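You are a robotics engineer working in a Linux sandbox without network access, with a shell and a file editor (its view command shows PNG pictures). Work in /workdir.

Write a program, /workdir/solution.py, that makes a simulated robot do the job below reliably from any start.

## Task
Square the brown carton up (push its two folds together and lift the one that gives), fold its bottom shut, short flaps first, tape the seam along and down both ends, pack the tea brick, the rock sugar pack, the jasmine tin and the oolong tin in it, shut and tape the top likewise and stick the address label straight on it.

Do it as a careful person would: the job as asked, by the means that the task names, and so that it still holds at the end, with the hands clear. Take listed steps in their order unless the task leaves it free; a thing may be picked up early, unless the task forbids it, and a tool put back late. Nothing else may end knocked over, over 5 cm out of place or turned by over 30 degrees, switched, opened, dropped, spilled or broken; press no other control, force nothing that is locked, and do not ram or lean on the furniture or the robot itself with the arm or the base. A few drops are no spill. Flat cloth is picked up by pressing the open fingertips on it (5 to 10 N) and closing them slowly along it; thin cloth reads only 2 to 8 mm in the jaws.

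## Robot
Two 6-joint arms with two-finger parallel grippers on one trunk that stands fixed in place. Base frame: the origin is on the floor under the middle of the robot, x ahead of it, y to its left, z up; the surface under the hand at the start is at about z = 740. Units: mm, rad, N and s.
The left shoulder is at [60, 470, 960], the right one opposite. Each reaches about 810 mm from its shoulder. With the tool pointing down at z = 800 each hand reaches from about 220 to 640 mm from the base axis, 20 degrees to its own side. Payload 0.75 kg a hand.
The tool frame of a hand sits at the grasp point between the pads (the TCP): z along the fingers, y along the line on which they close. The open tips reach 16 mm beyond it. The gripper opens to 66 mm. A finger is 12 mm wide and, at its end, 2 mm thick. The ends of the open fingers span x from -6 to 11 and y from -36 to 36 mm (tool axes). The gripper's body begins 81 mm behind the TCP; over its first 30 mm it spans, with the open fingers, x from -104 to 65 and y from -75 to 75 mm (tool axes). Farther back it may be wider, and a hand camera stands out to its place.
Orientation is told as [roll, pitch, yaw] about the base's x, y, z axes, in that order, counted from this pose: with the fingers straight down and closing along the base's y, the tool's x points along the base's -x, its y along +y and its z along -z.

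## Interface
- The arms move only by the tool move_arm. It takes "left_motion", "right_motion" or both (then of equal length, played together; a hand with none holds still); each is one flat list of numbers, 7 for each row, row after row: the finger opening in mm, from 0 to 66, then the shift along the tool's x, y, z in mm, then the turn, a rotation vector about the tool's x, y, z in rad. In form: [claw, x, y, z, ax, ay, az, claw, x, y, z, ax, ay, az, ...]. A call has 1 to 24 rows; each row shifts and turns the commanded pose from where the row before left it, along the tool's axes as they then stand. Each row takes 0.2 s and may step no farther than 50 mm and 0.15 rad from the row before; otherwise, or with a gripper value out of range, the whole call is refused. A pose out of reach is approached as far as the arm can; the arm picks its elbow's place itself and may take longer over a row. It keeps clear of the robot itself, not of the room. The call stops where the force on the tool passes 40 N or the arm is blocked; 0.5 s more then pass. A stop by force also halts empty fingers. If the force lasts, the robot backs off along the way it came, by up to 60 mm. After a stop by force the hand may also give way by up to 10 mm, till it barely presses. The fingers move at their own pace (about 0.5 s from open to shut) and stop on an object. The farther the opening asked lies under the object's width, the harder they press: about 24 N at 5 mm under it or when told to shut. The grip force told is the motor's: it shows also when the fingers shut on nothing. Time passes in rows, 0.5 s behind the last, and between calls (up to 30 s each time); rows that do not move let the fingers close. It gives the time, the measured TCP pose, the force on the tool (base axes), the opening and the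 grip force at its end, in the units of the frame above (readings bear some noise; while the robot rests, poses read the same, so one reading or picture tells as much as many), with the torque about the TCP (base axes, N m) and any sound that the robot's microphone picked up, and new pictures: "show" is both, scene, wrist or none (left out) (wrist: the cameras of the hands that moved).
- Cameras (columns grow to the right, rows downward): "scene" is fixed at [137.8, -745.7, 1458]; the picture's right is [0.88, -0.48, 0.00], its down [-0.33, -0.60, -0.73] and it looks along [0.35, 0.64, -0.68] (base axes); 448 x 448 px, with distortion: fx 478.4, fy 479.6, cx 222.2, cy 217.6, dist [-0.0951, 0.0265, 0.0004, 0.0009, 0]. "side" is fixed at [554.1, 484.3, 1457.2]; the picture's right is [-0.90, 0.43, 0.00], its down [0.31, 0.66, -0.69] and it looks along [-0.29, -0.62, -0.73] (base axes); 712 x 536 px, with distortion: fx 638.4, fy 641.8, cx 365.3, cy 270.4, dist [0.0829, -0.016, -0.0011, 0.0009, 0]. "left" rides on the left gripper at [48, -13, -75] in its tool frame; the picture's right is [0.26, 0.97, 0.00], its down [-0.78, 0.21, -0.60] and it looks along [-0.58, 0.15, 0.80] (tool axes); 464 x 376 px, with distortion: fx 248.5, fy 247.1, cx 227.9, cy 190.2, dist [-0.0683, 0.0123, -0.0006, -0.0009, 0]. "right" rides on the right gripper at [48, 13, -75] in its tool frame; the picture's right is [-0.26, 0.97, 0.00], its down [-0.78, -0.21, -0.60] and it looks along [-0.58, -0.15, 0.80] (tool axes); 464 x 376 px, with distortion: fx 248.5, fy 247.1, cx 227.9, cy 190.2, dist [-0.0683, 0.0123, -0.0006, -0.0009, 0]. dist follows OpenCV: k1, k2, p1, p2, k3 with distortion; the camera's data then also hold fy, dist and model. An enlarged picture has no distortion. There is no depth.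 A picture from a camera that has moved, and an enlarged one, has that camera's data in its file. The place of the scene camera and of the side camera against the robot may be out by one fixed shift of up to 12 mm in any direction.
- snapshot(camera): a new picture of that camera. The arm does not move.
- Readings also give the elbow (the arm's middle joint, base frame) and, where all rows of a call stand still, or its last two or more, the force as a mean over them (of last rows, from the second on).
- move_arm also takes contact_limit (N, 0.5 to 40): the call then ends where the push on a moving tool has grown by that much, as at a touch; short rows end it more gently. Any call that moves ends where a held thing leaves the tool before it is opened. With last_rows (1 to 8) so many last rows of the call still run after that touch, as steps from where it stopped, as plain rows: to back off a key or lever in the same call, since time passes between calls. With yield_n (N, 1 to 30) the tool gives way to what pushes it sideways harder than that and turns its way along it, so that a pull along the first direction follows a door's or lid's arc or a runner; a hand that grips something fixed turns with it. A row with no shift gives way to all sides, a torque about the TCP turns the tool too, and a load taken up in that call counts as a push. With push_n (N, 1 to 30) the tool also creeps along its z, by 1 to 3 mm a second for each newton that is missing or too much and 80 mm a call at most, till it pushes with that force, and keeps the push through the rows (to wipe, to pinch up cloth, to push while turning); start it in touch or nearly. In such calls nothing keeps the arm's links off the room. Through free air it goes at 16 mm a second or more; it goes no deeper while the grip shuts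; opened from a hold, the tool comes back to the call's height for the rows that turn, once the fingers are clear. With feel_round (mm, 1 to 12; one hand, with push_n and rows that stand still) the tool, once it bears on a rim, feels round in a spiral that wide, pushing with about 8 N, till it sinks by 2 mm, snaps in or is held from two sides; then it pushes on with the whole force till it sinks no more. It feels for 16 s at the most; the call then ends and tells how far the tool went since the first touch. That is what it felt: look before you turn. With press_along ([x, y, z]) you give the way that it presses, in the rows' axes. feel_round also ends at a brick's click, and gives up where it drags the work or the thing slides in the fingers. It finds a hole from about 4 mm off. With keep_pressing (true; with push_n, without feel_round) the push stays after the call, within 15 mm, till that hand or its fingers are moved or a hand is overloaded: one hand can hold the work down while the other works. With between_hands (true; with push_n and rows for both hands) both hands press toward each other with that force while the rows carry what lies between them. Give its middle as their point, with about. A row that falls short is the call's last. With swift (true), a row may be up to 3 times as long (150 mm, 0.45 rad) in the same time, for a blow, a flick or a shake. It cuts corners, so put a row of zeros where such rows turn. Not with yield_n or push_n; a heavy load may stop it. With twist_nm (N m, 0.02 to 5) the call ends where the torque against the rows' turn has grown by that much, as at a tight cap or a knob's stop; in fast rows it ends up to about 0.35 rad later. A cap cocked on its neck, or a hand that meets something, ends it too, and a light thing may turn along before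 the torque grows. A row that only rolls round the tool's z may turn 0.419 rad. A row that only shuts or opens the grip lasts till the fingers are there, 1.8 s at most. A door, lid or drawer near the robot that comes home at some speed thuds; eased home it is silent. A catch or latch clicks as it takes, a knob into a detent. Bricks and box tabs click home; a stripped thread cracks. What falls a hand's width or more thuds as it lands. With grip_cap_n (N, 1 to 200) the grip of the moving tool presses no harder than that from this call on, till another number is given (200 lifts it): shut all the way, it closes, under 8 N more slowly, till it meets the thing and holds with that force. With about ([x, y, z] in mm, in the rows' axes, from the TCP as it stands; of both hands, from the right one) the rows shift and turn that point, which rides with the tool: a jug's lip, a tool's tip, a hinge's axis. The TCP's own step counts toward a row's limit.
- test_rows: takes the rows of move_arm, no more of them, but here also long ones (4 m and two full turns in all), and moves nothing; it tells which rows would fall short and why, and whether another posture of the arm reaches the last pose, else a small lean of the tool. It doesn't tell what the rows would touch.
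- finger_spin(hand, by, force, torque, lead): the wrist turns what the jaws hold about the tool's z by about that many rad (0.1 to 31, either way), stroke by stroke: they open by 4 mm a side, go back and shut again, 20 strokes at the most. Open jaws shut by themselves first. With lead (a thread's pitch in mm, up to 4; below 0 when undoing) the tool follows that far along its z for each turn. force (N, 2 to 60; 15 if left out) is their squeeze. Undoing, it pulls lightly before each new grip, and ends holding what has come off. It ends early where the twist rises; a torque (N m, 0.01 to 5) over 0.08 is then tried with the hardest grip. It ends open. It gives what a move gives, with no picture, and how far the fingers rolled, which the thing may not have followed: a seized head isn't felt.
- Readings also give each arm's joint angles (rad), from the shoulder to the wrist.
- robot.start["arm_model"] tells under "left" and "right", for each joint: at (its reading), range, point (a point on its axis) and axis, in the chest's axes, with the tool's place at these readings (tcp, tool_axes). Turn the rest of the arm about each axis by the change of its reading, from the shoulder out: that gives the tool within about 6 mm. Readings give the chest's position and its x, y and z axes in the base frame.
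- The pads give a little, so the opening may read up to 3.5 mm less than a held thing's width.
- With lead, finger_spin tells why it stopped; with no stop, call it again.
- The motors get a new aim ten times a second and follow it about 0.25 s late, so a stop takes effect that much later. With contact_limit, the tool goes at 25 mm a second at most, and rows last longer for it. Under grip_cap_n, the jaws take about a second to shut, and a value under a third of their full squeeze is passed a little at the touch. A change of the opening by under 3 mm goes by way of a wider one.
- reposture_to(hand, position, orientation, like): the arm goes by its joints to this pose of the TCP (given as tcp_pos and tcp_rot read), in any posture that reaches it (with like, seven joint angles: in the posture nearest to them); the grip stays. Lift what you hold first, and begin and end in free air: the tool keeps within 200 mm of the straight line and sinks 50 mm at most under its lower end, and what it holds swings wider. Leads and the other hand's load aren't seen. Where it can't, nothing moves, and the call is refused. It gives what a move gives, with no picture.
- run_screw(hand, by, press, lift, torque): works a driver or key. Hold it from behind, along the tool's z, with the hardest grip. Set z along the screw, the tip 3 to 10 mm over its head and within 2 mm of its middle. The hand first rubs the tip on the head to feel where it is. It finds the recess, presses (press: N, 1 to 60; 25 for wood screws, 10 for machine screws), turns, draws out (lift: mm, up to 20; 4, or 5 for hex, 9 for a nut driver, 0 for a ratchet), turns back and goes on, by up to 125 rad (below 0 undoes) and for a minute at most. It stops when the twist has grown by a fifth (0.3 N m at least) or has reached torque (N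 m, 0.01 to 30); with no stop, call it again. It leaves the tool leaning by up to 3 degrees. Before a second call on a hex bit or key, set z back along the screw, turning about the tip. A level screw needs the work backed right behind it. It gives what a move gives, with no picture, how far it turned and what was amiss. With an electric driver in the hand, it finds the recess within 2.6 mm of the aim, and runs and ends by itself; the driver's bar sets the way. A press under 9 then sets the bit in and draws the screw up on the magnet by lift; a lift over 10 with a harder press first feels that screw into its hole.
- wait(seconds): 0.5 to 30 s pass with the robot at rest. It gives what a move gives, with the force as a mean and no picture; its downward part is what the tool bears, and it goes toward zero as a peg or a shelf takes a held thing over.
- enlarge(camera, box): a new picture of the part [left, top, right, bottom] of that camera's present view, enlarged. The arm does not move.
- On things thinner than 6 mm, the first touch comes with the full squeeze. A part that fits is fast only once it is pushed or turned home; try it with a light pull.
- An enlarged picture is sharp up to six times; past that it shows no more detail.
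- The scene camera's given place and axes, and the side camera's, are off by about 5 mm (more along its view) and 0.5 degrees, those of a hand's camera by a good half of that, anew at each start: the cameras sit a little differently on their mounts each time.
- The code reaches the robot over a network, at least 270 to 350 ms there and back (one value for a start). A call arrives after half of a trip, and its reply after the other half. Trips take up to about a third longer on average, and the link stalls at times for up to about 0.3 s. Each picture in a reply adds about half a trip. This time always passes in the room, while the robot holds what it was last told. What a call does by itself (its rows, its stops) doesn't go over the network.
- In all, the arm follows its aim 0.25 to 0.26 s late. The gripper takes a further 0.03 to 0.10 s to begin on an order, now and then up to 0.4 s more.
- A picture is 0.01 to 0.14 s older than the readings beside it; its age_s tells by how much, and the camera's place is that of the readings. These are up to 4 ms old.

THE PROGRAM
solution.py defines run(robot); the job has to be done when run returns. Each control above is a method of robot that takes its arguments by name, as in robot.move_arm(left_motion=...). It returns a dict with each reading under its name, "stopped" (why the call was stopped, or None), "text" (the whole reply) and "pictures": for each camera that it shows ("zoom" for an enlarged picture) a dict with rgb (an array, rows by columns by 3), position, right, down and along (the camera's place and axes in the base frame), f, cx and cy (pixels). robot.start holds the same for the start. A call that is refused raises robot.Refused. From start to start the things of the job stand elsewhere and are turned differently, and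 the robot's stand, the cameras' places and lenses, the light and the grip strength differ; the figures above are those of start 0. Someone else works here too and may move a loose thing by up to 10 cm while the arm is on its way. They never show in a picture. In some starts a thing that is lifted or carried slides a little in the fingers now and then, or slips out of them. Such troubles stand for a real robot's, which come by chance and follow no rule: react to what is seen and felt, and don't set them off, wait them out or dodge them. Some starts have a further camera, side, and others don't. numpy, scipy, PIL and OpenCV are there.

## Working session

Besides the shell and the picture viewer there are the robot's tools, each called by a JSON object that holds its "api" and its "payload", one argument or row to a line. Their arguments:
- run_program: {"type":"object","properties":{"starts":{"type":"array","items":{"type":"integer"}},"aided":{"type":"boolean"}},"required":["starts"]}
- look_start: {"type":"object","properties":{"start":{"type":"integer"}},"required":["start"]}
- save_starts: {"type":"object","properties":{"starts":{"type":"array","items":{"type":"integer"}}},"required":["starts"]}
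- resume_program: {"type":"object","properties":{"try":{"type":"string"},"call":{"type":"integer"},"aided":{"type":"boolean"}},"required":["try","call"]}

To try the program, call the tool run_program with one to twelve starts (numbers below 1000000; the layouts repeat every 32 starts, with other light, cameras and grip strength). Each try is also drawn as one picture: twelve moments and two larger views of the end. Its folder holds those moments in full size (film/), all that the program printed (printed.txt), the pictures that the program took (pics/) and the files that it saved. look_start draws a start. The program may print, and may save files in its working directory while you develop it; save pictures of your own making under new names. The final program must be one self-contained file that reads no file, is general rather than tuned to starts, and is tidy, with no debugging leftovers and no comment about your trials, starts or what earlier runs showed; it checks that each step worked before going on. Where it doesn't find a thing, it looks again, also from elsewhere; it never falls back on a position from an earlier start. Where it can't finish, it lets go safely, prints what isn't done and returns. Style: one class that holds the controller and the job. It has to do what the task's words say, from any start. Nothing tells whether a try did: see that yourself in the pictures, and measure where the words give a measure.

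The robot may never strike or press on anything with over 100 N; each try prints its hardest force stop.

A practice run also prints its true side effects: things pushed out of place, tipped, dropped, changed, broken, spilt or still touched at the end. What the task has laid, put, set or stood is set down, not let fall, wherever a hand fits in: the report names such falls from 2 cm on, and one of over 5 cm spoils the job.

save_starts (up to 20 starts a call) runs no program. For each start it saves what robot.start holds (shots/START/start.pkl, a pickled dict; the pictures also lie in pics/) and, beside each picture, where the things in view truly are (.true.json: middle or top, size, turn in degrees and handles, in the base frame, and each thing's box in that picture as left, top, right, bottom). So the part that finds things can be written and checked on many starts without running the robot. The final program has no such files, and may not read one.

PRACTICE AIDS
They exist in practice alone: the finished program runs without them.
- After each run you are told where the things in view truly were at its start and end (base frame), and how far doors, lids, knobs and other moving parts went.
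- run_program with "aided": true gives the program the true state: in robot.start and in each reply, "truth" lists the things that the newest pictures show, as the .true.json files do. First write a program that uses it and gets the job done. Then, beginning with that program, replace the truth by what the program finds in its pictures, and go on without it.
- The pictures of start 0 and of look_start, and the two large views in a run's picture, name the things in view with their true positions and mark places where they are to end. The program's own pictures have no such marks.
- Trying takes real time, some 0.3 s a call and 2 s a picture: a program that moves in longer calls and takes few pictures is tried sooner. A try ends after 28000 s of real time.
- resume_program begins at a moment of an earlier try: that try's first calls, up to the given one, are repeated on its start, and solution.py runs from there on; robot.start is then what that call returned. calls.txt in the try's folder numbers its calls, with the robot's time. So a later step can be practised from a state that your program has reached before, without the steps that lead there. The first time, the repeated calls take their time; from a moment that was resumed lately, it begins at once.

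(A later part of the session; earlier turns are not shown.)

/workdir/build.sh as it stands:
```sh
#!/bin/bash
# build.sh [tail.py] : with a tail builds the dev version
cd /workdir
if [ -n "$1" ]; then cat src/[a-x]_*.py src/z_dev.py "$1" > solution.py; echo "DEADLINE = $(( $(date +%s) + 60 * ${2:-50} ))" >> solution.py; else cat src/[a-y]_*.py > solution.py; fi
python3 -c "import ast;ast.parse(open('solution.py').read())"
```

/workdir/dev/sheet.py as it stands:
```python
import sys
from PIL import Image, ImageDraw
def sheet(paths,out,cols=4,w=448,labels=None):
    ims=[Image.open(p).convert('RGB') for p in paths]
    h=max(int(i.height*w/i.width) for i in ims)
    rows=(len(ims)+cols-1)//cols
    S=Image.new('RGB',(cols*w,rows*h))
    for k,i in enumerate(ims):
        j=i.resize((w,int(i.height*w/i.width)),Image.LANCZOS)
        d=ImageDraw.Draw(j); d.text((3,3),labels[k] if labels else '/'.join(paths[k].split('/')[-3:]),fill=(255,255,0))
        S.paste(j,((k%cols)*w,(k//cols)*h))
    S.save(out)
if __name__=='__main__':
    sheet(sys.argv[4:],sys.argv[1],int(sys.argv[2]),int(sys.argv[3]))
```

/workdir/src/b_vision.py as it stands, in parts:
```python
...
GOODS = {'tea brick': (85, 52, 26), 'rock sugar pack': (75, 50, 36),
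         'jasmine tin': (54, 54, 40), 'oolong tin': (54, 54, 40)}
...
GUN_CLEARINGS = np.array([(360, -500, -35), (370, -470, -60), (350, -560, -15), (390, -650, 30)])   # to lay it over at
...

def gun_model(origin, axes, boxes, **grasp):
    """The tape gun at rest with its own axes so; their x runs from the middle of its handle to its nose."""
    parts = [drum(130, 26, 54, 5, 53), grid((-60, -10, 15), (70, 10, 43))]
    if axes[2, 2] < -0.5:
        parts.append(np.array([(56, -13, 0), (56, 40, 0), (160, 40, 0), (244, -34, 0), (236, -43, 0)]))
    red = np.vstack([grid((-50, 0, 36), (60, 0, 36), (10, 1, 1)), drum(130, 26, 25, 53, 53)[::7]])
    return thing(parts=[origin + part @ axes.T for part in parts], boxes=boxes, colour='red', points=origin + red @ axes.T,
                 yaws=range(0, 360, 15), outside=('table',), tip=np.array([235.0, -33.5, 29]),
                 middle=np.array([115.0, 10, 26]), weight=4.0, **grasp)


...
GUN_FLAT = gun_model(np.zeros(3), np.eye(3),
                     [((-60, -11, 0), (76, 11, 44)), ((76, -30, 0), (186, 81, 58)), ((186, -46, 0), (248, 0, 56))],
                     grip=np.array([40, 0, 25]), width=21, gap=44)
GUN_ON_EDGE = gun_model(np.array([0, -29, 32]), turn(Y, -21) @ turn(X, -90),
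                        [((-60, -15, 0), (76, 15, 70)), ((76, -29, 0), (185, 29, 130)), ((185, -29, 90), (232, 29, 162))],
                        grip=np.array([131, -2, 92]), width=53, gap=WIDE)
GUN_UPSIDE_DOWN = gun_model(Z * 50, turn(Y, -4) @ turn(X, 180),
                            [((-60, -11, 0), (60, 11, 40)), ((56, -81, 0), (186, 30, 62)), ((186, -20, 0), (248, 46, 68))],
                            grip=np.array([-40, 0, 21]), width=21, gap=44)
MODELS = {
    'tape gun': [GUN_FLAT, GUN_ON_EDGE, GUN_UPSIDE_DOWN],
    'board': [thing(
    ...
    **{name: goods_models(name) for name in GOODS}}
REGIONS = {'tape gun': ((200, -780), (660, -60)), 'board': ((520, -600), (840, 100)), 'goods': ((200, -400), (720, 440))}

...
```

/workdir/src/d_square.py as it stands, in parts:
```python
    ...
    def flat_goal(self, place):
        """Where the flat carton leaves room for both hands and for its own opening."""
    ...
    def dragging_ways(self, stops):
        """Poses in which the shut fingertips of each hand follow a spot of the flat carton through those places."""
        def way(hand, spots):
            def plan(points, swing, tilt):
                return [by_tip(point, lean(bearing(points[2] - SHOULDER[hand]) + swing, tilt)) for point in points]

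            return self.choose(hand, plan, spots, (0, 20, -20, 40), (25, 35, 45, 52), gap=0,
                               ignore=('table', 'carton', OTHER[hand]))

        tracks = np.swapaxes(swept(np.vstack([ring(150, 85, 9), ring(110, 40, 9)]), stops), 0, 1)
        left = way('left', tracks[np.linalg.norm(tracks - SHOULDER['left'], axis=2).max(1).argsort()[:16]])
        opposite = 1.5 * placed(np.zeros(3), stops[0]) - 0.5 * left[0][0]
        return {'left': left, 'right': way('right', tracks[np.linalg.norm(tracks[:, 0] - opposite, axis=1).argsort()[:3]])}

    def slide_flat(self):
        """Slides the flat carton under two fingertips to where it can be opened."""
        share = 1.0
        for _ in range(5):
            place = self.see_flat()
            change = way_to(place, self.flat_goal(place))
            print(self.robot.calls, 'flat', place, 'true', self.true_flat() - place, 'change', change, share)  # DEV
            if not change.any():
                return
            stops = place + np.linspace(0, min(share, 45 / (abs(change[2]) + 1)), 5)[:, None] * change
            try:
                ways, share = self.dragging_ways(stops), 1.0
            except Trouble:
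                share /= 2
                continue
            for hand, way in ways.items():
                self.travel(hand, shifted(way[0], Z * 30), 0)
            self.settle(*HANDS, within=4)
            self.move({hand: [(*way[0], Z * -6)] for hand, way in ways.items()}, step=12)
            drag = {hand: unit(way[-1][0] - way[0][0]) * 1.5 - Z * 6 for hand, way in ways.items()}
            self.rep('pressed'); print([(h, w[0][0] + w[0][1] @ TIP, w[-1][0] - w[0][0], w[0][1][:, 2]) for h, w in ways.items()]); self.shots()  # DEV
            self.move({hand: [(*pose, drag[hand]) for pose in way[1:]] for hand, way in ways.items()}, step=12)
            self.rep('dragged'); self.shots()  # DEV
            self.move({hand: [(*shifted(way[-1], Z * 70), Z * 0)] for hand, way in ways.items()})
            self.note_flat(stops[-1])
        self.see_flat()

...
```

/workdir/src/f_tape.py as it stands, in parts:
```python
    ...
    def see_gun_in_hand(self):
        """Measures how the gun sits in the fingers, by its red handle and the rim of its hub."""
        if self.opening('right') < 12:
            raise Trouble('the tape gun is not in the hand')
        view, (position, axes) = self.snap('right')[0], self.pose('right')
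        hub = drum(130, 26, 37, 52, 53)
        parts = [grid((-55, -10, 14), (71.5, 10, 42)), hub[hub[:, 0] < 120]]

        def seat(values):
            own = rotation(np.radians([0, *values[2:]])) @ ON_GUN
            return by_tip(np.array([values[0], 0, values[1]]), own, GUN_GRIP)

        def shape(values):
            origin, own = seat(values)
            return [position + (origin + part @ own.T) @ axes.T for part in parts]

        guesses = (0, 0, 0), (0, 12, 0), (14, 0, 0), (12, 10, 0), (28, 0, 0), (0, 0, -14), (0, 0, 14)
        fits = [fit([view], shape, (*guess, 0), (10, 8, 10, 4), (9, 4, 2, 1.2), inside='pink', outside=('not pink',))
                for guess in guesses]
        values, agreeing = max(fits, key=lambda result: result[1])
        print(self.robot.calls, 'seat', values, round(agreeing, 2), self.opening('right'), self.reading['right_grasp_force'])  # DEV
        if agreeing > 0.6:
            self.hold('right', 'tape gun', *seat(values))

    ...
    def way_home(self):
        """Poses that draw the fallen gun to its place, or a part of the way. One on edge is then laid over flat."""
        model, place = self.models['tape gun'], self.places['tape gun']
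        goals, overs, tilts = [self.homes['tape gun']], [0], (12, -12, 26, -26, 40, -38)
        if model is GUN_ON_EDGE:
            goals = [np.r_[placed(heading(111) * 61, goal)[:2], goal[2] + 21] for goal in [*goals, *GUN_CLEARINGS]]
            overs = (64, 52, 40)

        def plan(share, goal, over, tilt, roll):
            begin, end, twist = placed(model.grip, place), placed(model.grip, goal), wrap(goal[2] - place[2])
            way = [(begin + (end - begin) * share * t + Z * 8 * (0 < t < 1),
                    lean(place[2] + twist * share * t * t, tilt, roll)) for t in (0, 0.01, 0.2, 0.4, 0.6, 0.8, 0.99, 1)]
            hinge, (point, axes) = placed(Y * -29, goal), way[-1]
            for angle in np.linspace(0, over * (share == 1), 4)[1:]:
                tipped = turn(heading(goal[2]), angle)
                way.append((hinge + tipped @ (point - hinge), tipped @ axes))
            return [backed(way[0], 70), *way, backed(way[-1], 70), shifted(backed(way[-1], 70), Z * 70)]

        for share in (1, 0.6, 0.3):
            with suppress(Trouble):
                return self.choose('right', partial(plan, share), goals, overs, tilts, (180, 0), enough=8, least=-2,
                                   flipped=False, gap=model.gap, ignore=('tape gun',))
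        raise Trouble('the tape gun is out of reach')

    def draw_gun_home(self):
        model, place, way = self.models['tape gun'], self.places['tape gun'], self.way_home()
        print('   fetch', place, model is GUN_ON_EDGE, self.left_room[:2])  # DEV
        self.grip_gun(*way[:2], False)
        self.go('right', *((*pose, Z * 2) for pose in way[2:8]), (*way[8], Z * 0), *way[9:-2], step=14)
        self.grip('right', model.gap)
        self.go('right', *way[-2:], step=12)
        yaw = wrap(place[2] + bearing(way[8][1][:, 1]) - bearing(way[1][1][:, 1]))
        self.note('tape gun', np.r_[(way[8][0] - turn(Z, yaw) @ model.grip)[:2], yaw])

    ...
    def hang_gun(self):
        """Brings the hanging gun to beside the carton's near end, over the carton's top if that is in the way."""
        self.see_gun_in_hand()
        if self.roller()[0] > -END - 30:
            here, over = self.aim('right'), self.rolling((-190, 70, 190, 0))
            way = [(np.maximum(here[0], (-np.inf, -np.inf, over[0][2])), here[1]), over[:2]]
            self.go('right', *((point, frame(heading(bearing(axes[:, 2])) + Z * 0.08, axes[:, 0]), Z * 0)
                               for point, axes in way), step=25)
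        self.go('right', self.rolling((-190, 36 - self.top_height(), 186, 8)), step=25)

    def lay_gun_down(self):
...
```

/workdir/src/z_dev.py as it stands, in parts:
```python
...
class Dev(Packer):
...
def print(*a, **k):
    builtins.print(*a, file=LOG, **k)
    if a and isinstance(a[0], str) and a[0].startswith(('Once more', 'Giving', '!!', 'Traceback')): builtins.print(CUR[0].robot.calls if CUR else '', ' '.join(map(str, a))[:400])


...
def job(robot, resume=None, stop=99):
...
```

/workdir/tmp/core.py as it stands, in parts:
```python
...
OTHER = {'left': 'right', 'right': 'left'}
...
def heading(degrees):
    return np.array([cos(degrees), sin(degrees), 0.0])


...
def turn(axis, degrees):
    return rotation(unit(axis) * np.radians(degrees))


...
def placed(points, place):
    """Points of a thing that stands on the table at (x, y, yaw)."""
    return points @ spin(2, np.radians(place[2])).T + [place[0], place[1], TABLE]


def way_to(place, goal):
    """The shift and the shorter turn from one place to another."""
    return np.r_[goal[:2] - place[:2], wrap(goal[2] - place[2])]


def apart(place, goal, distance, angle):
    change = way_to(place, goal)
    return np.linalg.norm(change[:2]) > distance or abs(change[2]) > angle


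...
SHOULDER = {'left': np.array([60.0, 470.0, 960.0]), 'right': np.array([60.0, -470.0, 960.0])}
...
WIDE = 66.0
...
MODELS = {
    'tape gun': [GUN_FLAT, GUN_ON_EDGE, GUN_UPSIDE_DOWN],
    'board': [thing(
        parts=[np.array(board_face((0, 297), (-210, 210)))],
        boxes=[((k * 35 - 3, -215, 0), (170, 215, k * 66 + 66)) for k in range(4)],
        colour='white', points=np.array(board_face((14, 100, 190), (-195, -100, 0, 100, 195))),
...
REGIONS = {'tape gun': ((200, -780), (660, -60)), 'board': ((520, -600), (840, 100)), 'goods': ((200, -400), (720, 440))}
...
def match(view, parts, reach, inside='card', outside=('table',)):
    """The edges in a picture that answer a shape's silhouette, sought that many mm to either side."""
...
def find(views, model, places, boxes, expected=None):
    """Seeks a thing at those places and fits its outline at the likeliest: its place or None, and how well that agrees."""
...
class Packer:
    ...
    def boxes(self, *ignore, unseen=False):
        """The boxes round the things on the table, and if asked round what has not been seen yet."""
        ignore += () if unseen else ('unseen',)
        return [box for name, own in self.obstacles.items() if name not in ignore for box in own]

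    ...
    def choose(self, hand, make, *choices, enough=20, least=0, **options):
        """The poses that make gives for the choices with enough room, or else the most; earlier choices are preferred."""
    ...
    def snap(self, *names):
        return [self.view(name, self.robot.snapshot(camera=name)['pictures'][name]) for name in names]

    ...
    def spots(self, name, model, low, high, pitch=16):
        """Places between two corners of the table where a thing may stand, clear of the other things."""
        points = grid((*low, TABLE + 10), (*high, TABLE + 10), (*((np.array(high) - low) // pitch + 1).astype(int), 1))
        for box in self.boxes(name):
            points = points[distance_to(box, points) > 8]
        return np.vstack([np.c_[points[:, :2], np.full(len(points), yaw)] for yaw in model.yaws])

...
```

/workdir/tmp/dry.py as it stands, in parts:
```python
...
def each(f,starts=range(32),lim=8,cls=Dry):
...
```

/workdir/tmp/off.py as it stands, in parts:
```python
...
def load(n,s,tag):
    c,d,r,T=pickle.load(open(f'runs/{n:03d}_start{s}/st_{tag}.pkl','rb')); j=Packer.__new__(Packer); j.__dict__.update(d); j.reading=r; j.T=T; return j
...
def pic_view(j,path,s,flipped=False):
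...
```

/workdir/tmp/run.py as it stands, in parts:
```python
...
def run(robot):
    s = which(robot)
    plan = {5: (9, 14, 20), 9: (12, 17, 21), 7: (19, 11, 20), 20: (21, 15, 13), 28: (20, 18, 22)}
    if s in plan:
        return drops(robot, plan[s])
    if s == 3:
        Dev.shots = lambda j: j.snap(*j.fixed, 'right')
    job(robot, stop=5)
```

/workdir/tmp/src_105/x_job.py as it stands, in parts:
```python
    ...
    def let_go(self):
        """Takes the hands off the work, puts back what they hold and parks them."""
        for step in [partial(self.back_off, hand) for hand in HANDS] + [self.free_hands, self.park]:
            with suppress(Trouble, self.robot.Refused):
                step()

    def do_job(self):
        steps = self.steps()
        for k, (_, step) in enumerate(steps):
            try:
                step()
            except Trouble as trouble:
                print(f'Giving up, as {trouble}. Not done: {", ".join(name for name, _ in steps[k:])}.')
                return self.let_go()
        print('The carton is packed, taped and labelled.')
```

```bash
cd /workdir; grep -n "Once more" -B5 -A16 runs/106_start31/log.txt | cut -c1-170; grep "JUMP" runs/106_start31/log.txt; python3 - <<'E'
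import re,glob,numpy as np
for f in sorted(glob.glob('runs/106_start*/log.txt')):
    L=open(f).read().split('\n'); fl=[l for l in L if re.match(r'\d+ flat ',l)]; ws=[l for l in L if l.startswith("[('left'")]
    out=[]
    for a,b,w in zip(fl,fl[1:],ws):
        n=lambda s:[np.array(x.replace(',',' ').split(),float) for x in re.findall(r'\[([-\d., e]+)\]',s)]
        A,B,W=n(a),n(b),n(w); out.append('want %s got %s tilt %.0f/%.0f'%(A[2].round(),(B[0]-A[0]).round(),np.degrees(np.arcsin(np.hypot(*W[2][:2]))),np.degrees(np.arcsin(np.hypot(*W[5][:2])))))
    if 'start3/' not in f: print(f[9:16],'; '.join(out))
E
```

```text
134-240  aim [137.   4. -48.] at [137.   5. -53.] F [-4.  2. -5.] TRUE [141.   6. -53.] phi 91 dip 1  box 0 0 1
135-244 seat [ 3.1 -1.4  2.7  0.4] 0.85 21.7 32.8
136-247 seat [  2.    7.2   7.7 -10.1] 0.12 21.3 32.7
137-   gun way back (np.float64(5.0799850351990266), [np.float64(7.699999999999999), 0, (500, -600)])
138-248 STOP l F[-7.  4. -1.] lag[3. 1. 9.] g0 r F[-4.  1.  2.] lag[ 15. 244.   9.] g0 
139:Once more, as the arm stopped: stopped in row 4 (right hand): the held thing left the tool; the commanded pose is now the measured one.
140-254 spot tape gun 3 None 0.10  | [ 357. -811.   79.] 0.14 err [-156. -316.] yaw -25 tilt 90 | [ 386. -702.  265.] 0.17 err [-127. -207.] yaw -19 tilt 90
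141-257 spot tape gun 3 None 0.10  | [ 516. -493.  105.] 0.63 err [3. 2.] yaw 1 tilt 90 | [ 520. -497.  102.] 0.16 err [ 7. -2.] yaw -2 tilt 90
142-   fetch [ 515.6 -493.2  105.2] True (np.float64(28.22521520180131), [array([ 371.5, -472.9,   32.7]), 52, 12, 180])
143-268 spot tape gun 3 [ 515. -493.  105.] 0.57 err [2. 2.] yaw 1 tilt 90
144-278 spot tape gun 3 [ 403. -555.   16.] 0.57 err [ 2. -0.] yaw 1 tilt 0 | [ 403. -558.   16.] 0.18 err [ 2. -3.] yaw 1 tilt 0 | [ 428. -560.   50.] 0.21 err [27. -5.]
145-281 spot tape gun 3 [ 404. -556.   16.] 0.63 err [ 3. -1.] yaw 1 tilt 0 | [ 403. -556.   15.] 0.23 err [ 2. -1.] yaw 0 tilt 0 | [ 408. -551.   14.] 0.27 err [7. 4.] y
146-287  seen [358.9 -58.  110.6  -0.1  88.   87.8  59.4  89.6] agree 0.64 true-seen [-40.9 110.8]
147-        off(a,y,yaw) 118 1 1 z 871 tilt 90 BB=90 FB=90 FT=2 LB=90 LW=90 RB=90
148-   taped [1 1 1 1 1 1 1 1 1 1 1 1 1 1 1]
149-[5 call 295 t 732 cpu 65]
   JUMP 47 brown carton [-48. -77.   0.] -30
   JUMP 50 red tape gun [ -1. -85.   0.] 9
   JUMP 58 brown carton [  4. -36.   0.] -5
start1/ want [-103.   -5.  -12.] got [-99.  -5. -11.] tilt 34/27
start2/ want [-41.  17.  19.] got [-28.  15.  17.] tilt 27/45
start20 want [-111.  -17.   23.] got [-106.  -13.   21.] tilt 36/27; want [-6. -4.  2.] got [-0. -1.  2.] tilt 27/34; want [0. 0. 0.] got [11. 18.  0.] tilt 27/34
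start22 want [-50. -11. -68.] got [-28. -10. -40.] tilt 24/27; want [-22.  -1. -29.] got [-15.  -1. -29.] tilt 27/27
start28 want [-75.  -7.  13.] got [-19.  17.  28.] tilt 27/45; want [-76. -34. -21.] got [-11.  -4.   1.] tilt 27/45; want [-65. -30. -22.] got [-1. -1.  1.] tilt 27/45; want [-64. -29. -23.] got [-1. -0. -1.] tilt 27/45
start31 want [-96. -83. -34.] got [-88. -86. -28.] tilt 27/24; want [ -8. -38.  -5.] got [ -4. -36.  -4.] tilt 27/37; want [-5.  9. -7.] got [ 1.  8. -6.] tilt 27/37; want [-6.  1. -1.] got [-2. -0. -0.] tilt 27/37
start5/ want [-63. -24.   6.] got [-17.  10.  21.] tilt 27/45; want [-46. -33. -15.] got [0. 2. 3.] tilt 27/45; want [-46. -35. -18.] got [-1. -0.  0.] tilt 27/45; want [-46. -34. -18.] got [ 2. -2. -0.] tilt 27/45
start7/ want [-44.  21.   0.] got [-40.  21.   1.] tilt 27/34
start9/ want [-154.  -54.    5.] got [-149.  -52.    5.] tilt 27/27
```

```bash
cd /workdir; sed -n 240,256p runs/106_start31/calls.txt | cut -c1-150 | tr '\n' ';'; ls runs/106_start31/pics | grep png | awk -F_ '$1>=240 && $1<=290' | tr '\n' ' '; python3 dev/sheet.py tmp/o.png 3 440 $(ls runs/106_start31/pics/*.png | awk -F'/' '{split($NF,a,"_"); if (a[1]>=241 && a[1]<=257) print}' | head -6)
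```

```text
240 621.3 s move_arm;241 627.0 s move_arm;242 628.9 s move_arm;243 630.8 s move_arm;244 631.1 s snapshot;245 636.0 s move_arm;246 638.7 s move_arm;247 639.0 s snapshot;248 643.1 s move_arm;249 644.2 s reposture_to;250 645.2 s reposture_to;251 649.1 s move_arm;252 649.5 s snapshot;253 650.0 s snapshot;254 655.7 s move_arm;255 657.9 s snapshot;256 658.4 s snapshot;241_left.png 242_scene.png 243_side.png 279_right.png 282_right.png 288_scene.png 289_side.png 290_right.png 
```

View /workdir/tmp/o.png

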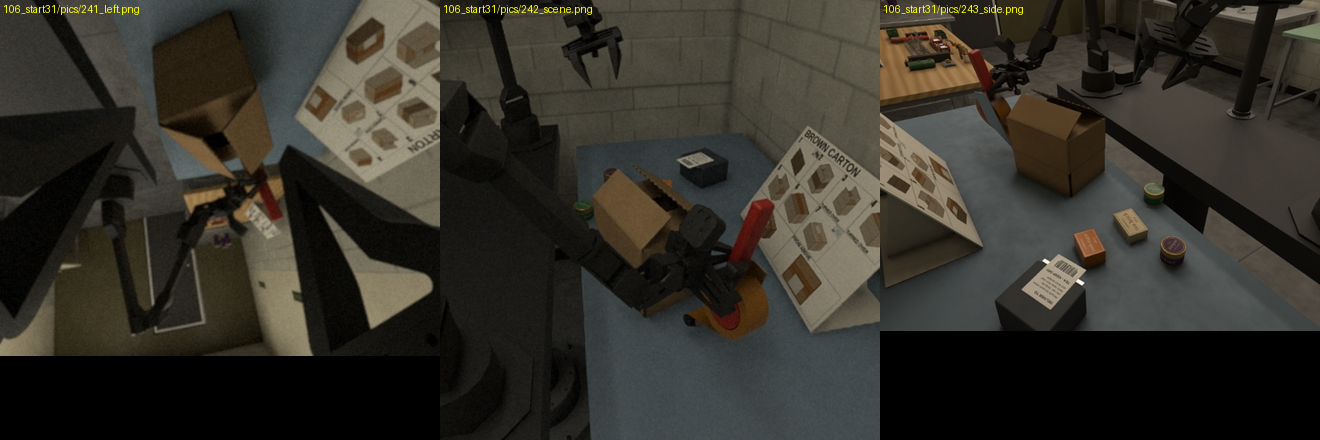

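```bash
cd /workdir; ls runs/106_start31/pics | grep png | awk -F_ '$1>=279' | tr '\n' ' '; ls runs/106_start31/film | tr '\n' ' '; python3 dev/sheet.py tmp/o.png 3 440 runs/106_start31/pics/{279_right,282_right,288_scene}.png
```

```text
279_right.png 282_right.png 288_scene.png 289_side.png 290_right.png 291_scene.png 292_side.png 293_right.png 302_right.png 303_scene.png 304_side.png 312_scene.png 313_side.png 314_right.png 315_scene.png 316_side.png 317_right.png 320_left.png 321_right.png 322_scene.png 323_side.png 324_scene.png 325_right.png 326_left.png 327_side.png 328_right.png 330_left.png 00_0s.png 01_43s.png 02_91s.png 03_166s.png 04_229s.png 05_289s.png 06_395s.png 07_499s.png 08_581s.png 09_658s.png 10_707s.png 11_733s.png 
```

View /workdir/tmp/o.png

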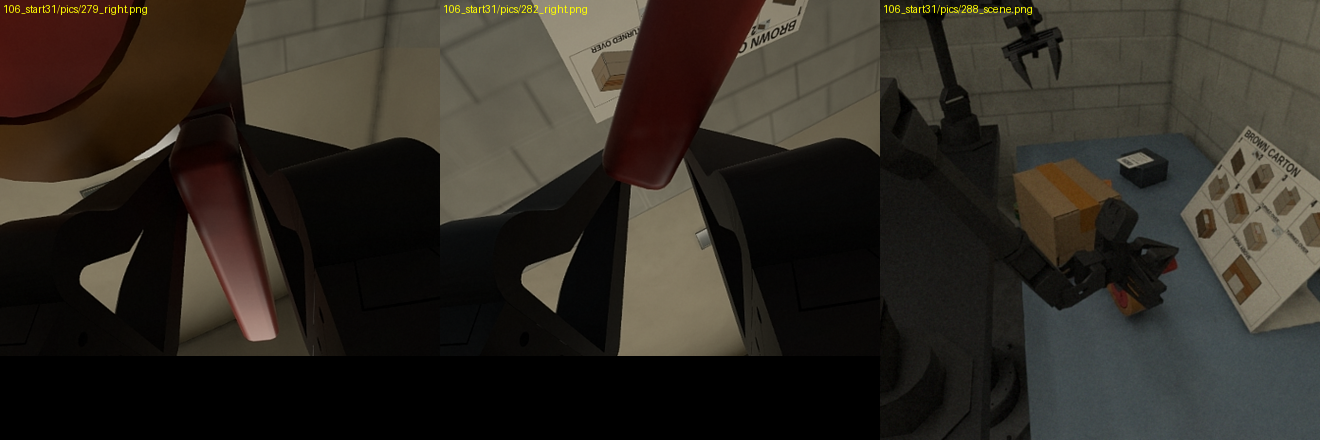

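```bash
cd /workdir; cat > tmp/a.py <<'E'
from off import *
for n,s,t in [(106,31,5),(106,3,5),(106,22,5),(106,1,5),(106,2,5),(105,14,10),(105,31,10)]:
    j=load(n,s,t); print(n,s,len(j.sounds),[x[-34:] for x in j.sounds[-3:]])
E
python3 tmp/a.py; for s in 31 3 22 1 2; do grep -h "seat" runs/106_start$s/log.txt | cut -d' ' -f3- | tr -s ' ' | tr '\n' '|'; echo; done
```

```text
106 31 13 ['heard: rip', 'heard: snap', 'heard: thud']
106 3 12 ['heard: rip', 'heard: rip', 'heard: snap']
106 22 12 ['heard: rip', 'heard: rip', 'heard: snap']
106 1 12 ['heard: rip', 'heard: rip', 'heard: snap']
106 2 13 ['heard: rip', 'heard: rip', 'heard: snap']
105 14 14 ['heard: rip', 'heard: snap, rip', 'heard: snap']
105 31 13 ['heard: rip', 'heard: snap, rip', 'heard: snap']
[-3.5 3.9 -2.1 -2.1] 0.81 23.1 33.0|[ 1.5 1.9 -3.7 -1.3] 0.84 21.7 33.5|[ 3.1 -1.4 2.7 0.4] 0.85 21.7 32.8|[ 2. 7.2 7.7 -10.1] 0.12 21.3 32.7|
[-2.7 5.7 -3.7 -2.2] 0.72 22.7 33.0|[ 1.4 1.8 -2.5 -0.5] 0.86 21.8 33.6|[ 3.4 -1.4 1.8 1. ] 0.82 21.8 32.7|[ 1.6 1.4 -2.8 -0.6] 0.85 21.8 32.6|
[-5.5 4.4 -2. 0. ] 0.86 22.9 33.1|[ 0.5 0.2 -3.6 0.6] 0.89 21.8 33.3|[ 3.8 -1.4 3.4 2.2] 0.82 21.8 33.4|[ 0.4 -1.1 -1.8 1.2] 0.87 21.8 33.4|
[-3.1 2.6 -3.4 -1.7] 0.76 22.6 33.0|[ 2.6 -4.9 -1.5 0.6] 0.87 21.8 33.4|[ 4.5 -5.2 2.8 1.3] 0.81 21.8 32.4|[ 1.4 -4.6 -0.2 0.6] 0.86 21.8 32.8|
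[-0.9 11.9 -5.6 -3.6] 0.66 23.0 32.9|[ 2.6 4.2 -3.3 -1. ] 0.86 21.8 33.4|[ 2.8 3.5 -1.3 -0.4] 0.82 21.8 32.7|[ 2.1 5.1 -4.3 -0.8] 0.77 21.8 32.8|
```

```bash
cd /workdir; python3 - <<'E'
def rep(p,a,b):
    s=open(p).read(); assert s.count(a)==1,(p,a,s.count(a)); open(p,'w').write(s.replace(a,b))
rep('src/d_square.py','''            return self.choose(hand, plan, spots, (0, 20, -20, 40), (25, 35, 45, 52), gap=0,
                               ignore=('table', 'carton', OTHER[hand]))
''','''            return self.choose(hand, plan, spots, (0, 20, -20, 40, -40), (25, 35, 15), enough=12, gap=0,
                               ignore=('table', 'carton', OTHER[hand]))
''')
rep('src/d_square.py','''        return {'left': left, 'right': way('right', tracks[np.linalg.norm(tracks[:, 0] - opposite, axis=1).argsort()[:3]])}
''','''        tracks = tracks[np.linalg.norm(tracks[:, 0] - left[0][0], axis=1) > 190]
        return {'left': left, 'right': way('right', tracks[np.linalg.norm(tracks[:, 0] - opposite, axis=1).argsort()])}
''')
rep('src/d_square.py','''        """Poses in which the shut fingertips of each hand follow a spot of the flat carton through those places."""
''','''        """Poses in which the shut fingertips of each hand follow a spot of the flat carton through those places.

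        The fingers stand steeply, as they slip on the card otherwise.
        """
''')
rep('src/d_square.py','''            if not change.any():
                return
''','''            if not apart(place, place + change, 8, 3):
                return
''')
rep('src/b_vision.py','''GUN_ON_EDGE = gun_model(np.array([0, -29, 32]), turn(Y, -21) @ turn(X, -90),
                        [((-60, -15, 0), (76, 15, 70)), ((76, -29, 0), (185, 29, 130)), ((185, -29, 90), (232, 29, 162))],
                        grip=np.array([131, -2, 92]), width=53, gap=WIDE)
''','''GUN_NOSE_UP = gun_model(np.array([0, -29, 32]), turn(Y, -21) @ turn(X, -90),
                        [((-60, -15, 0), (76, 15, 70)), ((76, -29, 0), (185, 29, 130)), ((185, -29, 90), (232, 29, 162))],
                        grip=np.array([131, -2, 92]), width=53, gap=WIDE, edgewise=(32, -21))
GUN_TAIL_UP = gun_model(np.array([0, -29, 168]), turn(Y, 48) @ turn(X, -90),
                        [((-50, -29, 0), (125, 29, 222)), ((125, -29, 0), (195, 29, 90))],
                        grip=np.array([-7, 0, 175]), width=28, gap=56, edgewise=(168, 48))
''')
rep('src/b_vision.py',"[GUN_FLAT, GUN_ON_EDGE, GUN_UPSIDE_DOWN]","[GUN_FLAT, GUN_NOSE_UP, GUN_TAIL_UP, GUN_UPSIDE_DOWN]")
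rep('src/b_vision.py','''def gun_model(origin, axes, boxes, **grasp):
    """The tape gun at rest with its own axes so; their x runs from the middle of its handle to its nose."""
''','''def gun_model(origin, axes, boxes, edgewise=None, **grasp):
    """The tape gun at rest with its own axes so; their x runs from the middle of its handle to its nose.

    For a gun that stands on its roll's edge, edgewise tells its handle's height and slope.
    """
''')
rep('src/b_vision.py',"weight=4.0, **grasp)","weight=4.0, least=0.27, edgewise=edgewise, **grasp)")
rep('src/b_vision.py',"'tape gun': ((200, -780), (660, -60))","'tape gun': ((200, -900), (720, -20))")
rep('src/f_tape.py','''        if model is GUN_ON_EDGE:
            goals = [np.r_[placed(heading(111) * 61, goal)[:2], goal[2] + 21] for goal in [*goals, *GUN_CLEARINGS]]
            overs = (64, 52, 40)
''','''        if model.edgewise:
            (height, slope), overs = model.edgewise, (64, 52, 40)
            goals = [np.r_[placed(heading(90 - slope) * (29 + height), goal)[:2], goal[2] - slope]
                     for goal in [*goals, *GUN_CLEARINGS]]
''')
rep('src/f_tape.py',"model is GUN_ON_EDGE, self","model.edgewise, self")
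rep('src/f_tape.py','''        guesses = (0, 0, 0), (0, 12, 0), (14, 0, 0), (12, 10, 0), (28, 0, 0), (0, 0, -14), (0, 0, 14)
''','''        guesses = [(0, 12, 0), (12, 10, 0), (0, 0, -14), (0, 0, 14)] + [(slid, 0, 0) for slid in range(0, 99, 14)]
''')
rep('src/f_tape.py','''                               for point, axes in way), step=25)
''','''                               for point, axes in way), step=25)
            self.see_gun_in_hand()
''')
E
sed -i 's/GUN_ON_EDGE/GUN_NOSE_UP/g' tmp/d13.py; cat > tmp/d16.py <<'E'
from dry import *
class D(Dry):
    def dragging_ways(s,stops):
        try: w=super().dragging_ways(stops)
        except Trouble as t: s.log.append(str(t)[4:9]); raise
        s.log.append('%d'%np.linalg.norm(w['left'][0][0]-w['right'][0][0])); return w
def f(j):
    for g in GOODS:
        if np.linalg.norm(j.places[g][:2]-SHOULDER['left'][:2])>690: j.obstacles.pop(g)
    j.slide_flat(); return ' '.join(j.log)+' rest %s'%way_to(j.places['carton'],j.flat_goal(j.places['carton'])).round()
each(f,cls=D,lim=0)
E
export OMP_NUM_THREADS=1; python3 tmp/d16.py | cut -c1-110 | paste - - ; cat tmp/d13.py | cut -c1-200
```

```text
0 246 rest [0. 0. 0.] | 	1 243 rest [0. 0. 0.] | 
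2 244 rest [0. 0. 0.] | 	3 244 244 rest [0. 0. 0.] | 
4 225 rest [0. 0. 0.] | 	5 244 rest [0. 0. 0.] | 
6 228 rest [0. 0. 0.] | 	7 244 rest [0. 0. 0.] | 
8 244 rest [0. 0. 0.] | 	9 230 rest [0. 0. 0.] | 
10 227 rest [0. 0. 0.] | 	11 244 rest [0. 0. 0.] | 
12 243 rest [0. 0. 0.] | 	13 244 rest [0. 0. 0.] | 
14 244 rest [0. 0. 0.] | 	15 244 rest [0. 0. 0.] | 
16 224 rest [0. 0. 0.] | 	17 244 rest [0. 0. 0.] | 
18 244 rest [0. 0. 0.] | 	19 244 rest [0. 0. 0.] | 
20 246 rest [0. 0. 0.] | 	21 244 rest [0. 0. 0.] | 
22 244 265 rest [0. 0. 0.] | 	23 244 rest [0. 0. 0.] | 
24 228 rest [0. 0. 0.] | 	25 244 rest [0. 0. 0.] | 
26 left  245 228 rest [0. 0. 0.] | 	27  rest [0. 0. 0.] | 
28 244 rest [0. 0. 0.] | 	29 225 rest [0. 0. 0.] | 
30 244 rest [0. 0. 0.] | 	31 243 rest [0. 0. 0.] | 
from dry import *
class D(Dry):
    def opening(s,h): return s.models['tape gun'].width
    def __init__(s,n): super().__init__(n); s.n=n
def f(j):
    n=j.n; rng=np.random.default_rng(n+int(sys.argv[2])); out=[]
    j.homes['carton']=j.work_place(); j.note_carton(j.homes['carton'],lying=False,flaps=SPRUNG)
    while 1:
        j.models['tape gun']=MODELS['tape gun'][int(sys.argv[1])]; yaw=rng.uniform(-180,180); p=np.r_[np.array([rng.uniform(430,540),rng.uniform(-660,-340)])-heading(yaw)[:2]*220,yaw]
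        pts=np.vstack([placed(grid(*b,(3,3,2)),p) for b in j.models['tape gun'].boxes])
        if j.free_around(pts,('tape gun',))>5 and pts[:,0].min()>j.edge-50: break
    j.note('tape gun',p); j.fallen.add('tape gun')
    for k in range(6):
        m=j.models['tape gun']; p=j.places['tape gun']
        if m is GUN_FLAT and not apart(p,j.homes['tape gun'],35,25): return ' '.join(out)
        try: j.turn_gun_over() if m is GUN_UPSIDE_DOWN else j.draw_gun_home()
        except Trouble as t: return ' '.join(out)+' !! %s %s %.0f'%(t,p.round(),j.left_room[0])
        r,c=j.left_room[:2]; w=j.left_room[2]; out.append('%s>%.0f'%(p.round(),r))
        if m is GUN_UPSIDE_DOWN and len(w)==15: j.models['tape gun']=GUN_FLAT
        if m is GUN_NOSE_UP and np.linalg.norm(w[8][0]-w[11][0])>5:
            j.models['tape gun']=GUN_FLAT; q=j.places['tape gun']; j.note('tape gun',np.r_[placed(Y*-61,q)[:2],q[2]-21])
    return '!! many '+' '.join(out)
each(f,cls=D,lim=-50)
```

```bash
cd /workdir; cat > tmp/v5.py <<'E'
from off import *
s=int(sys.argv[1]); lo=int(sys.argv[2]); hi=int(sys.argv[3]); j=load(106,s,'4'); j.models={k:m[0] for k,m in MODELS.items()}
fs=sorted(glob.glob(f'runs/106_start{s}/pics/*.png')); idx=lambda f:int(os.path.basename(f)[:3])
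for a,b,c in zip(fs,fs[1:],fs[2:]):
    if lo<=idx(a)<=hi and 'scene' in a and 'side' in b and 'right' in c:
        out=[]
        for fl in (True,False):
            views=[pic_view(j,f,s,fl) for f in (a,b,c)]; t=time.time()
            r=[find(views,m,j.spots('tape gun',m,*REGIONS['tape gun']),j.boxes('tape gun')) for m in MODELS['tape gun']]
            out.append(' '.join('%d:%s %.2f'%(k,p.round(),g) for k,(p,g) in enumerate(r) if p is not None))
        print(s,idx(a),' || '.join(out),'%.0fs'%(time.time()-t),flush=True)
E
export OMP_NUM_THREADS=1; for s in 5 9 20; do ls runs/106_start$s/pics | grep png | awk -F_ '$1>=200' | sed 's/.png//;s/_scene/c/;s/_side/d/;s/_right/r/;s/_left/l/' | tr '\n' ' '; echo; done; (python3 tmp/v5.py 5 245 275; python3 tmp/v5.py 9 205 235) > tmp/a.txt 2>&1 & sleep 1; python3 tmp/v5.py 20 285 325; wait; cat tmp/a.txt
```

```text
221l 222r 223c 224d 225c 226d 227r 233r 234c 235d 247c 250c 251c 252d 253r 254c 255d 256r 257r 263r 264c 265d 269c 270d 271r 274r 275c 276d 280c 281d 282r 283c 284d 285r 287r 288c 289d 293c 294d 295r 297r 298c 299d 300c 301r 302l 303d 
200d 210c 213c 214c 215d 216r 217r 218c 219d 220r 225r 226c 227d 231c 232d 233r 234c 235d 236r 242r 243c 244d 249c 250d 251r 257r 258c 259d 264c 265d 266r 271r 272c 273d 274c 275r 276l 277d 
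220l 221r 222c 223d 224c 225d 226r 232r 233c 234d 239r 243r 251c 254c 255r 257r 266c 267d 268r 269c 270d 271r 273r 274c 275d 286c 289c 290c 291d 292r 293c 294d 295r 300r 301c 302d 307c 308d 309r 310r 311r 312c 313d 314r 317r 318c 319d 324c 325d 326r 327c 328d 329r 330r 332r 333c 334d 339c 340d 341r 343r 344c 345d 352c 353d 354r 355c 356d 357r 358c 359d 360r 365r 366c 367d 377c 380c 381c 382d 383r 384c 385d 386r 392r 393c 394d 404c 405d 406r 407c 408d 409r 
20 290 2:[ 529. -598.   40.] 0.44 || 2:[ 534. -591.   46.] 0.36 5s
20 293 2:[ 533. -598.   43.] 0.49 || 2:[ 535. -594.   44.] 0.45 5s
20 307 2:[ 534. -600.   45.] 0.38 || 2:[ 534. -603.   43.] 0.45 5s
20 312 2:[ 508. -574.   20.] 0.33 || 2:[ 513. -576.   22.] 0.48 5s
20 324 2:[ 514. -572.   21.] 0.53 || 2:[ 514. -573.   21.] 0.46 5s
5 251 0:[ 394. -833.   52.] 0.64 || 0:[ 382. -834.   52.] 0.63 5s
5 254 0:[ 397. -830.   52.] 0.57 || 0:[ 384. -836.   52.] 0.44 5s
5 269 0:[ 407. -835.   53.] 0.70 || 0:[ 395. -832.   52.] 0.74 3:[ 426. -796.  231.] 0.51 4s
9 214  ||  5s
9 218 1:[ 421. -825.   70.] 0.49 || 1:[ 403. -845.   68.] 0.34 5s
9 231 1:[ 442. -824.   73.] 0.43 ||  5s
9 234 1:[ 444. -826.   73.] 0.54 || 1:[ 429. -820.   72.] 0.67 3:[ 425. -811.   76.] 0.37 4s
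```

```bash
cd /workdir; python3 - <<'E'
s=open('tmp/d13.py').read()
s=s.replace("if m is GUN_NOSE_UP and","if m.edgewise and").replace("np.r_[placed(Y*-61,q)[:2],q[2]-21]","np.r_[placed(Y*-(29+m.edgewise[0]),q)[:2],q[2]+m.edgewise[1]]").replace("heading(yaw)[:2]*220","heading(yaw)[:2]*(220 if sys.argv[1]!='2' else 60)").replace("yaw=rng.uniform(-180,180)","yaw=rng.uniform(0,180)")
open('tmp/d13.py','w').write(s)
E
export OMP_NUM_THREADS=1; for m in 2 1 0; do echo == $m; python3 tmp/d13.py $m 5 > tmp/a.txt; grep -c . tmp/a.txt; grep '!!' tmp/a.txt | cut -c1-150; done
```

```text
== 2
32
== 1
32
== 0
32
```

```bash
cd /workdir; python3 - <<'E'
def rep(p,a,b):
    s=open(p).read(); assert s.count(a)==1,(p,a,s.count(a)); open(p,'w').write(s.replace(a,b))
rep('src/x_job.py','''            with suppress(Trouble, self.robot.Refused):
''','''            with suppress(Exception):
''')
rep('src/x_job.py','''            except Trouble as trouble:
''','''            except Exception as trouble:
''')
rep('tmp/run.py','''    plan = {5: (9, 14, 20), 9: (12, 17, 21), 7: (19, 11, 20), 20: (21, 15, 13), 28: (20, 18, 22)}
''','''    plan = {5: (9, 15, 12, 16, 18, 14), 20: (15, 16, 11, 17, 14, 19)}
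''')
rep('tmp/run.py','''    if s == 3:
        Dev.shots = lambda j: j.snap(*j.fixed, 'right')
    job(robot, stop=5)
''','''    job(robot)
''')
E
./build.sh tmp/run.py 50
```

```text
(no output)
```

{"api": "run_program", "payload": {
  "starts": [36,38,40,42,43,47,49,51,53,55,5,20],
  "aided": true
}}

```text
start 36: the program ran to its end; ended at 1463 s after 686 calls; force stops 0; side effects: none; picture: runs/107_start36/film.png
truly, at the start (base frame, mm): tea brick middle [353.0, 30.0, 753.0], turned 17.0 degrees; brown carton inside top [445.0, -113.0, 823.0], turned -101.0 degrees; rock sugar pack middle [385.0, 131.0, 758.0], turned 15.0 degrees; jasmine tin middle [569.0, 210.0, 760.0], turned -175.0 degrees; oolong tin middle [355.0, 274.0, 760.0], turned -142.0 degrees; address label middle [640.0, 66.0, 815.0], turned -88.0 degrees; brown carton front bottom flap middle [399.0, -104.0, 742.0], turned to 0.0 degrees (shut 90.0, open 0.0); brown carton left bottom flap middle [408.0, -75.0, 748.0], turned to 0.0 degrees (shut 90.0, open 0.0); brown carton back bottom flap middle [370.0, -262.0, 751.0], turned to 0.0 degrees (shut 90.0, open 0.0); brown carton right bottom flap middle [368.0, -292.0, 745.0], turned to -0.0 degrees (shut 90.0, open 0.0); brown carton left wall middle [494.0, -91.0, 748.0], turned to 2.0 degrees (shut 90.0, open 0.0); brown carton back wall middle [460.0, -278.0, 751.0], turned to 178.0 degrees (shut 90.0, open 0.0); brown carton right wall middle [454.0, -308.0, 745.0], turned to 2.0 degrees (shut 90.0, open 0.0); brown carton left top flap middle [580.0, -107.0, 748.0], turned to 0.0 degrees (shut 90.0, open 0.0); brown carton front top flap middle [579.0, -138.0, 742.0], turned to 0.0 degrees (shut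 90.0, open 0.0); brown carton back top flap middle [549.0, -295.0, 751.0], turned to 0.0 degrees (shut 90.0, open 0.0)
truly, at the end (base frame, mm): brown carton middle [483.0, -180.0, 792.0], turned -70.0 degrees; address label middle [442.0, -194.0, 845.0], turned -160.0 degrees; brown carton right top flap middle [430.0, -274.0, 839.0], turned to 89.9 degrees (shut 90.0, open 0.0); brown carton back top flap middle [367.0, -221.0, 843.0], turned to 90.0 degrees (shut 90.0, open 0.0); brown carton back wall middle [329.0, -235.0, 792.0], turned to 90.1 degrees (shut 90.0, open 0.0); brown carton right wall middle [443.0, -313.0, 792.0], turned to 89.9 degrees (shut 90.0, open 0.0); brown carton front top flap middle [445.0, -193.0, 843.0], turned to 90.2 degrees (shut 90.0, open 0.0); brown carton left top flap middle [382.0, -140.0, 839.0], turned to 89.9 degrees (shut 90.0, open 0.0); red tape gun middle [487.0, -494.0, 769.0], turned 9.0 degrees; brown carton left wall middle [368.0, -102.0, 792.0], turned to 89.9 degrees (shut 90.0, open 0.0)
truly, parts that move: brown carton front bottom flap turns from 90 (shut) to 0 (open) degrees: 0 at the start, -0.3 to 90.3 on the way, 90 at the end; brown carton left bottom flap turns from 90 (shut) to 0 (open) degrees: 0 at the start, 0 to 119.3 on the way, 89.7 at the end; brown carton back bottom flap turns from 90 (shut) to 0 (open) degrees: 0 at the start, -2.1 to 90.3 on the way, 90 at the end; brown carton right bottom flap turns from 90 (shut) to 0 (open) degrees: -0 at the start, -0 to 111.7 on the way, 89.7 at the end; brown carton left wall turns from 90 (shut) to 0 (open) degrees: 2 at the start, 2 to 135 on the way, 89.9 at the end; brown carton back wall turns from 90 (shut) to 0 (open) degrees: 178 at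 the start, 45 to 178 on the way, 90.1 at the end; brown carton right wall turns from 90 (shut) to 0 (open) degrees: 2 at the start, 2 to 135 on the way, 89.9 at the end; brown carton left top flap turns from 90 (shut) to 0 (open) degrees: 0 at the start, 0 to 117.2 on the way, 89.9 at the end
428 Once more, as the arm stopped: stopped in row 4 (left hand): the held thing left the tool; the commanded pose is now the measured one.
done 686 calls, cpu 116

start 38: the program ran to its end; ended at 1599 s after 745 calls; force stops 0; side effects: none; picture: runs/107_start38/film.png
truly, at the start (base frame, mm): brown carton middle [470.0, -190.0, 742.0], turned -90.0 degrees; tea brick middle [483.0, 78.0, 753.0], turned -19.0 degrees; brown carton inside top [425.0, -190.0, 823.0], turned -90.0 degrees; rock sugar pack middle [505.0, 182.0, 758.0], turned 134.0 degrees; jasmine tin middle [384.0, 47.0, 760.0], turned -167.0 degrees; oolong tin middle [351.0, 136.0, 760.0], turned 47.0 degrees; address label middle [633.0, 60.0, 815.0], turned -90.0 degrees; brown carton left bottom flap middle [383.0, -160.0, 748.0], turned to 0.0 degrees (shut 90.0, open 0.0); brown carton front bottom flap middle [379.0, -190.0, 742.0], turned to 0.0 degrees (shut 90.0, open 0.0); brown carton left wall middle [470.0, -160.0, 748.0], turned to 2.0 degrees (shut 90.0, open 0.0); brown carton back bottom flap middle [379.0, -350.0, 751.0], turned to 0.0 degrees (shut 90.0, open 0.0); brown carton left top flap middle [557.0, -160.0, 748.0], turned to 0.0 degrees (shut 90.0, open 0.0); brown carton right bottom flap middle [383.0, -380.0, 745.0], turned to -0.0 degrees (shut 90.0, open 0.0); brown carton back wall middle [470.0, -350.0, 751.0], turned to 178.0 degrees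 (shut 90.0, open 0.0); brown carton front top flap middle [561.0, -190.0, 742.0], turned to 0.0 degrees (shut 90.0, open 0.0); label feeder middle [666.0, 60.0, 777.0], turned -90.0 degrees
truly, at the end (base frame, mm): brown carton middle [484.0, -180.0, 792.0], turned -69.0 degrees; address label middle [443.0, -194.0, 845.0], turned -158.0 degrees; brown carton back top flap middle [368.0, -223.0, 843.0], turned to 89.8 degrees (shut 90.0, open 0.0); brown carton right top flap middle [432.0, -275.0, 839.0], turned to 89.9 degrees (shut 90.0, open 0.0); brown carton back wall middle [330.0, -237.0, 792.0], turned to 90.1 degrees (shut 90.0, open 0.0); brown carton right wall middle [446.0, -314.0, 792.0], turned to 89.9 degrees (shut 90.0, open 0.0); brown carton front top flap middle [446.0, -194.0, 843.0], turned to 90.2 degrees (shut 90.0, open 0.0); brown carton left top flap middle [382.0, -142.0, 839.0], turned to 89.9 degrees (shut 90.0, open 0.0); brown carton left wall middle [368.0, -104.0, 792.0], turned to 89.9 degrees (shut 90.0, open 0.0); red tape gun middle [497.0, -594.0, 769.0], turned 10.0 degrees
truly, parts that move: brown carton left bottom flap turns from 90 (shut) to 0 (open) degrees: 0 at the start, 0 to 110.5 on the way, 89.7 at the end; brown carton front bottom flap turns from 90 (shut) to 0 (open) degrees: 0 at the start, -3.7 to 90.3 on the way, 90 at the end; brown carton left wall turns from 90 (shut) to 0 (open) degrees: 2 at the start, 2 to 135 on the way, 89.9 at the end; brown carton back bottom flap turns from 90 (shut) to 0 (open) degrees: 0 at the start, -4.8 to 90.3 on the way, 90 at the end; brown carton left top flap turns from 90 (shut) to 0 (open) degrees: 0 at the start, 0 to 112.5 on the way, 89.9 at the end; brown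 carton right bottom flap turns from 90 (shut) to 0 (open) degrees: -0 at the start, -0 to 105.5 on the way, 89.7 at the end; brown carton back wall turns from 90 (shut) to 0 (open) degrees: 178 at the start, 45 to 178 on the way, 90.1 at the end; brown carton front top flap turns from 90 (shut) to 0 (open) degrees: 0 at the start, -3.3 to 90.3 on the way, 90.2 at the end
69 Once more, as the fold did not come up.
done 745 calls, cpu 115

start 40: the program ran to its end; ended at 1373 s after 640 calls; force stops 0; side effects: none; picture: runs/107_start40/film.png
truly, at the start (base frame, mm): brown carton middle [480.0, -141.0, 742.0], turned -102.0 degrees; tea brick middle [362.0, 228.0, 753.0], turned 17.0 degrees; brown carton inside top [436.0, -131.0, 823.0], turned -102.0 degrees; rock sugar pack middle [472.0, 184.0, 758.0], turned 38.0 degrees; jasmine tin middle [307.0, 49.0, 760.0], turned -29.0 degrees; oolong tin middle [494.0, 30.0, 760.0], turned -158.0 degrees; address label middle [609.0, 78.0, 815.0], turned -72.0 degrees; brown carton left bottom flap middle [401.0, -93.0, 748.0], turned to 0.0 degrees (shut 90.0, open 0.0); brown carton front bottom flap middle [391.0, -121.0, 742.0], turned to 0.0 degrees (shut 90.0, open 0.0); brown carton back bottom flap middle [357.0, -278.0, 751.0], turned to 0.0 degrees (shut 90.0, open 0.0); brown carton left wall middle [486.0, -112.0, 748.0], turned to 2.0 degrees (shut 90.0, open 0.0); brown carton right bottom flap middle [354.0, -308.0, 745.0], turned to -0.0 degrees (shut 90.0, open 0.0); brown carton back wall middle [446.0, -297.0, 751.0], turned to 178.0 degrees (shut 90.0, open 0.0); brown carton right wall middle [439.0, -327.0, 745.0], turned to 2.0 degrees (shut 90.0, open 0.0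); brown carton left top flap middle [572.0, -130.0, 748.0], turned to 0.0 degrees (shut 90.0, open 0.0); brown carton front top flap middle [569.0, -160.0, 742.0], turned to 0.0 degrees (shut 90.0, open 0.0)
truly, at the end (base frame, mm): brown carton middle [481.0, -177.0, 792.0], turned -70.0 degrees; address label middle [438.0, -191.0, 845.0], turned -160.0 degrees; brown carton back top flap middle [365.0, -219.0, 843.0], turned to 90.0 degrees (shut 90.0, open 0.0); brown carton right top flap middle [428.0, -272.0, 839.0], turned to 90.0 degrees (shut 90.0, open 0.0); brown carton back wall middle [327.0, -233.0, 792.0], turned to 90.1 degrees (shut 90.0, open 0.0); brown carton right wall middle [442.0, -310.0, 792.0], turned to 89.9 degrees (shut 90.0, open 0.0); brown carton front top flap middle [443.0, -191.0, 843.0], turned to 90.3 degrees (shut 90.0, open 0.0); brown carton left top flap middle [380.0, -138.0, 839.0], turned to 90.0 degrees (shut 90.0, open 0.0); brown carton back bottom flap middle [365.0, -219.0, 742.0], turned to 90.0 degrees (shut 90.0, open 0.0); red tape gun middle [451.0, -565.0, 769.0], turned 23.0 degrees; brown carton left wall middle [366.0, -100.0, 792.0], turned to 89.9 degrees (shut 90.0, open 0.0)
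truly, parts that move: brown carton left bottom flap turns from 90 (shut) to 0 (open) degrees: 0 at the start, 0 to 114.6 on the way, 89.7 at the end; brown carton front bottom flap turns from 90 (shut) to 0 (open) degrees: 0 at the start, 0 to 90.3 on the way, 90 at the end; brown carton back bottom flap turns from 90 (shut) to 0 (open) degrees: 0 at the start, -2.8 to 90.3 on the way, 90 at the end; brown carton left wall turns from 90 (shut) to 0 (open) degrees: 2 at the start, 2 to 135 on the way, 89.9 at the end; brown carton right bottom flap turns from 90 (shut) to 0 (open) degrees: -0 at the start, -0 to 105.1 on the way, 89.7 at the end; brown carton back wall turns from 90 (shut) to 0 (open) degrees: 178 at the start, 45 to 178 on the way, 90.1 at the end; brown carton right wall turns from 90 (shut) to 0 (open) degrees: 2 at the start, 2 to 135 on the way, 89.9 at the end; brown carton left top flap turns from 90 (shut) to 0 (open) degrees: 0 at the start, 0 to 116.3 on the way, 90 at the end
done 640 calls, cpu 103

start 42: the program ran to its end; ended at 1525 s after 701 calls; force stops 0; side effects: none; picture: runs/107_start42/film.png
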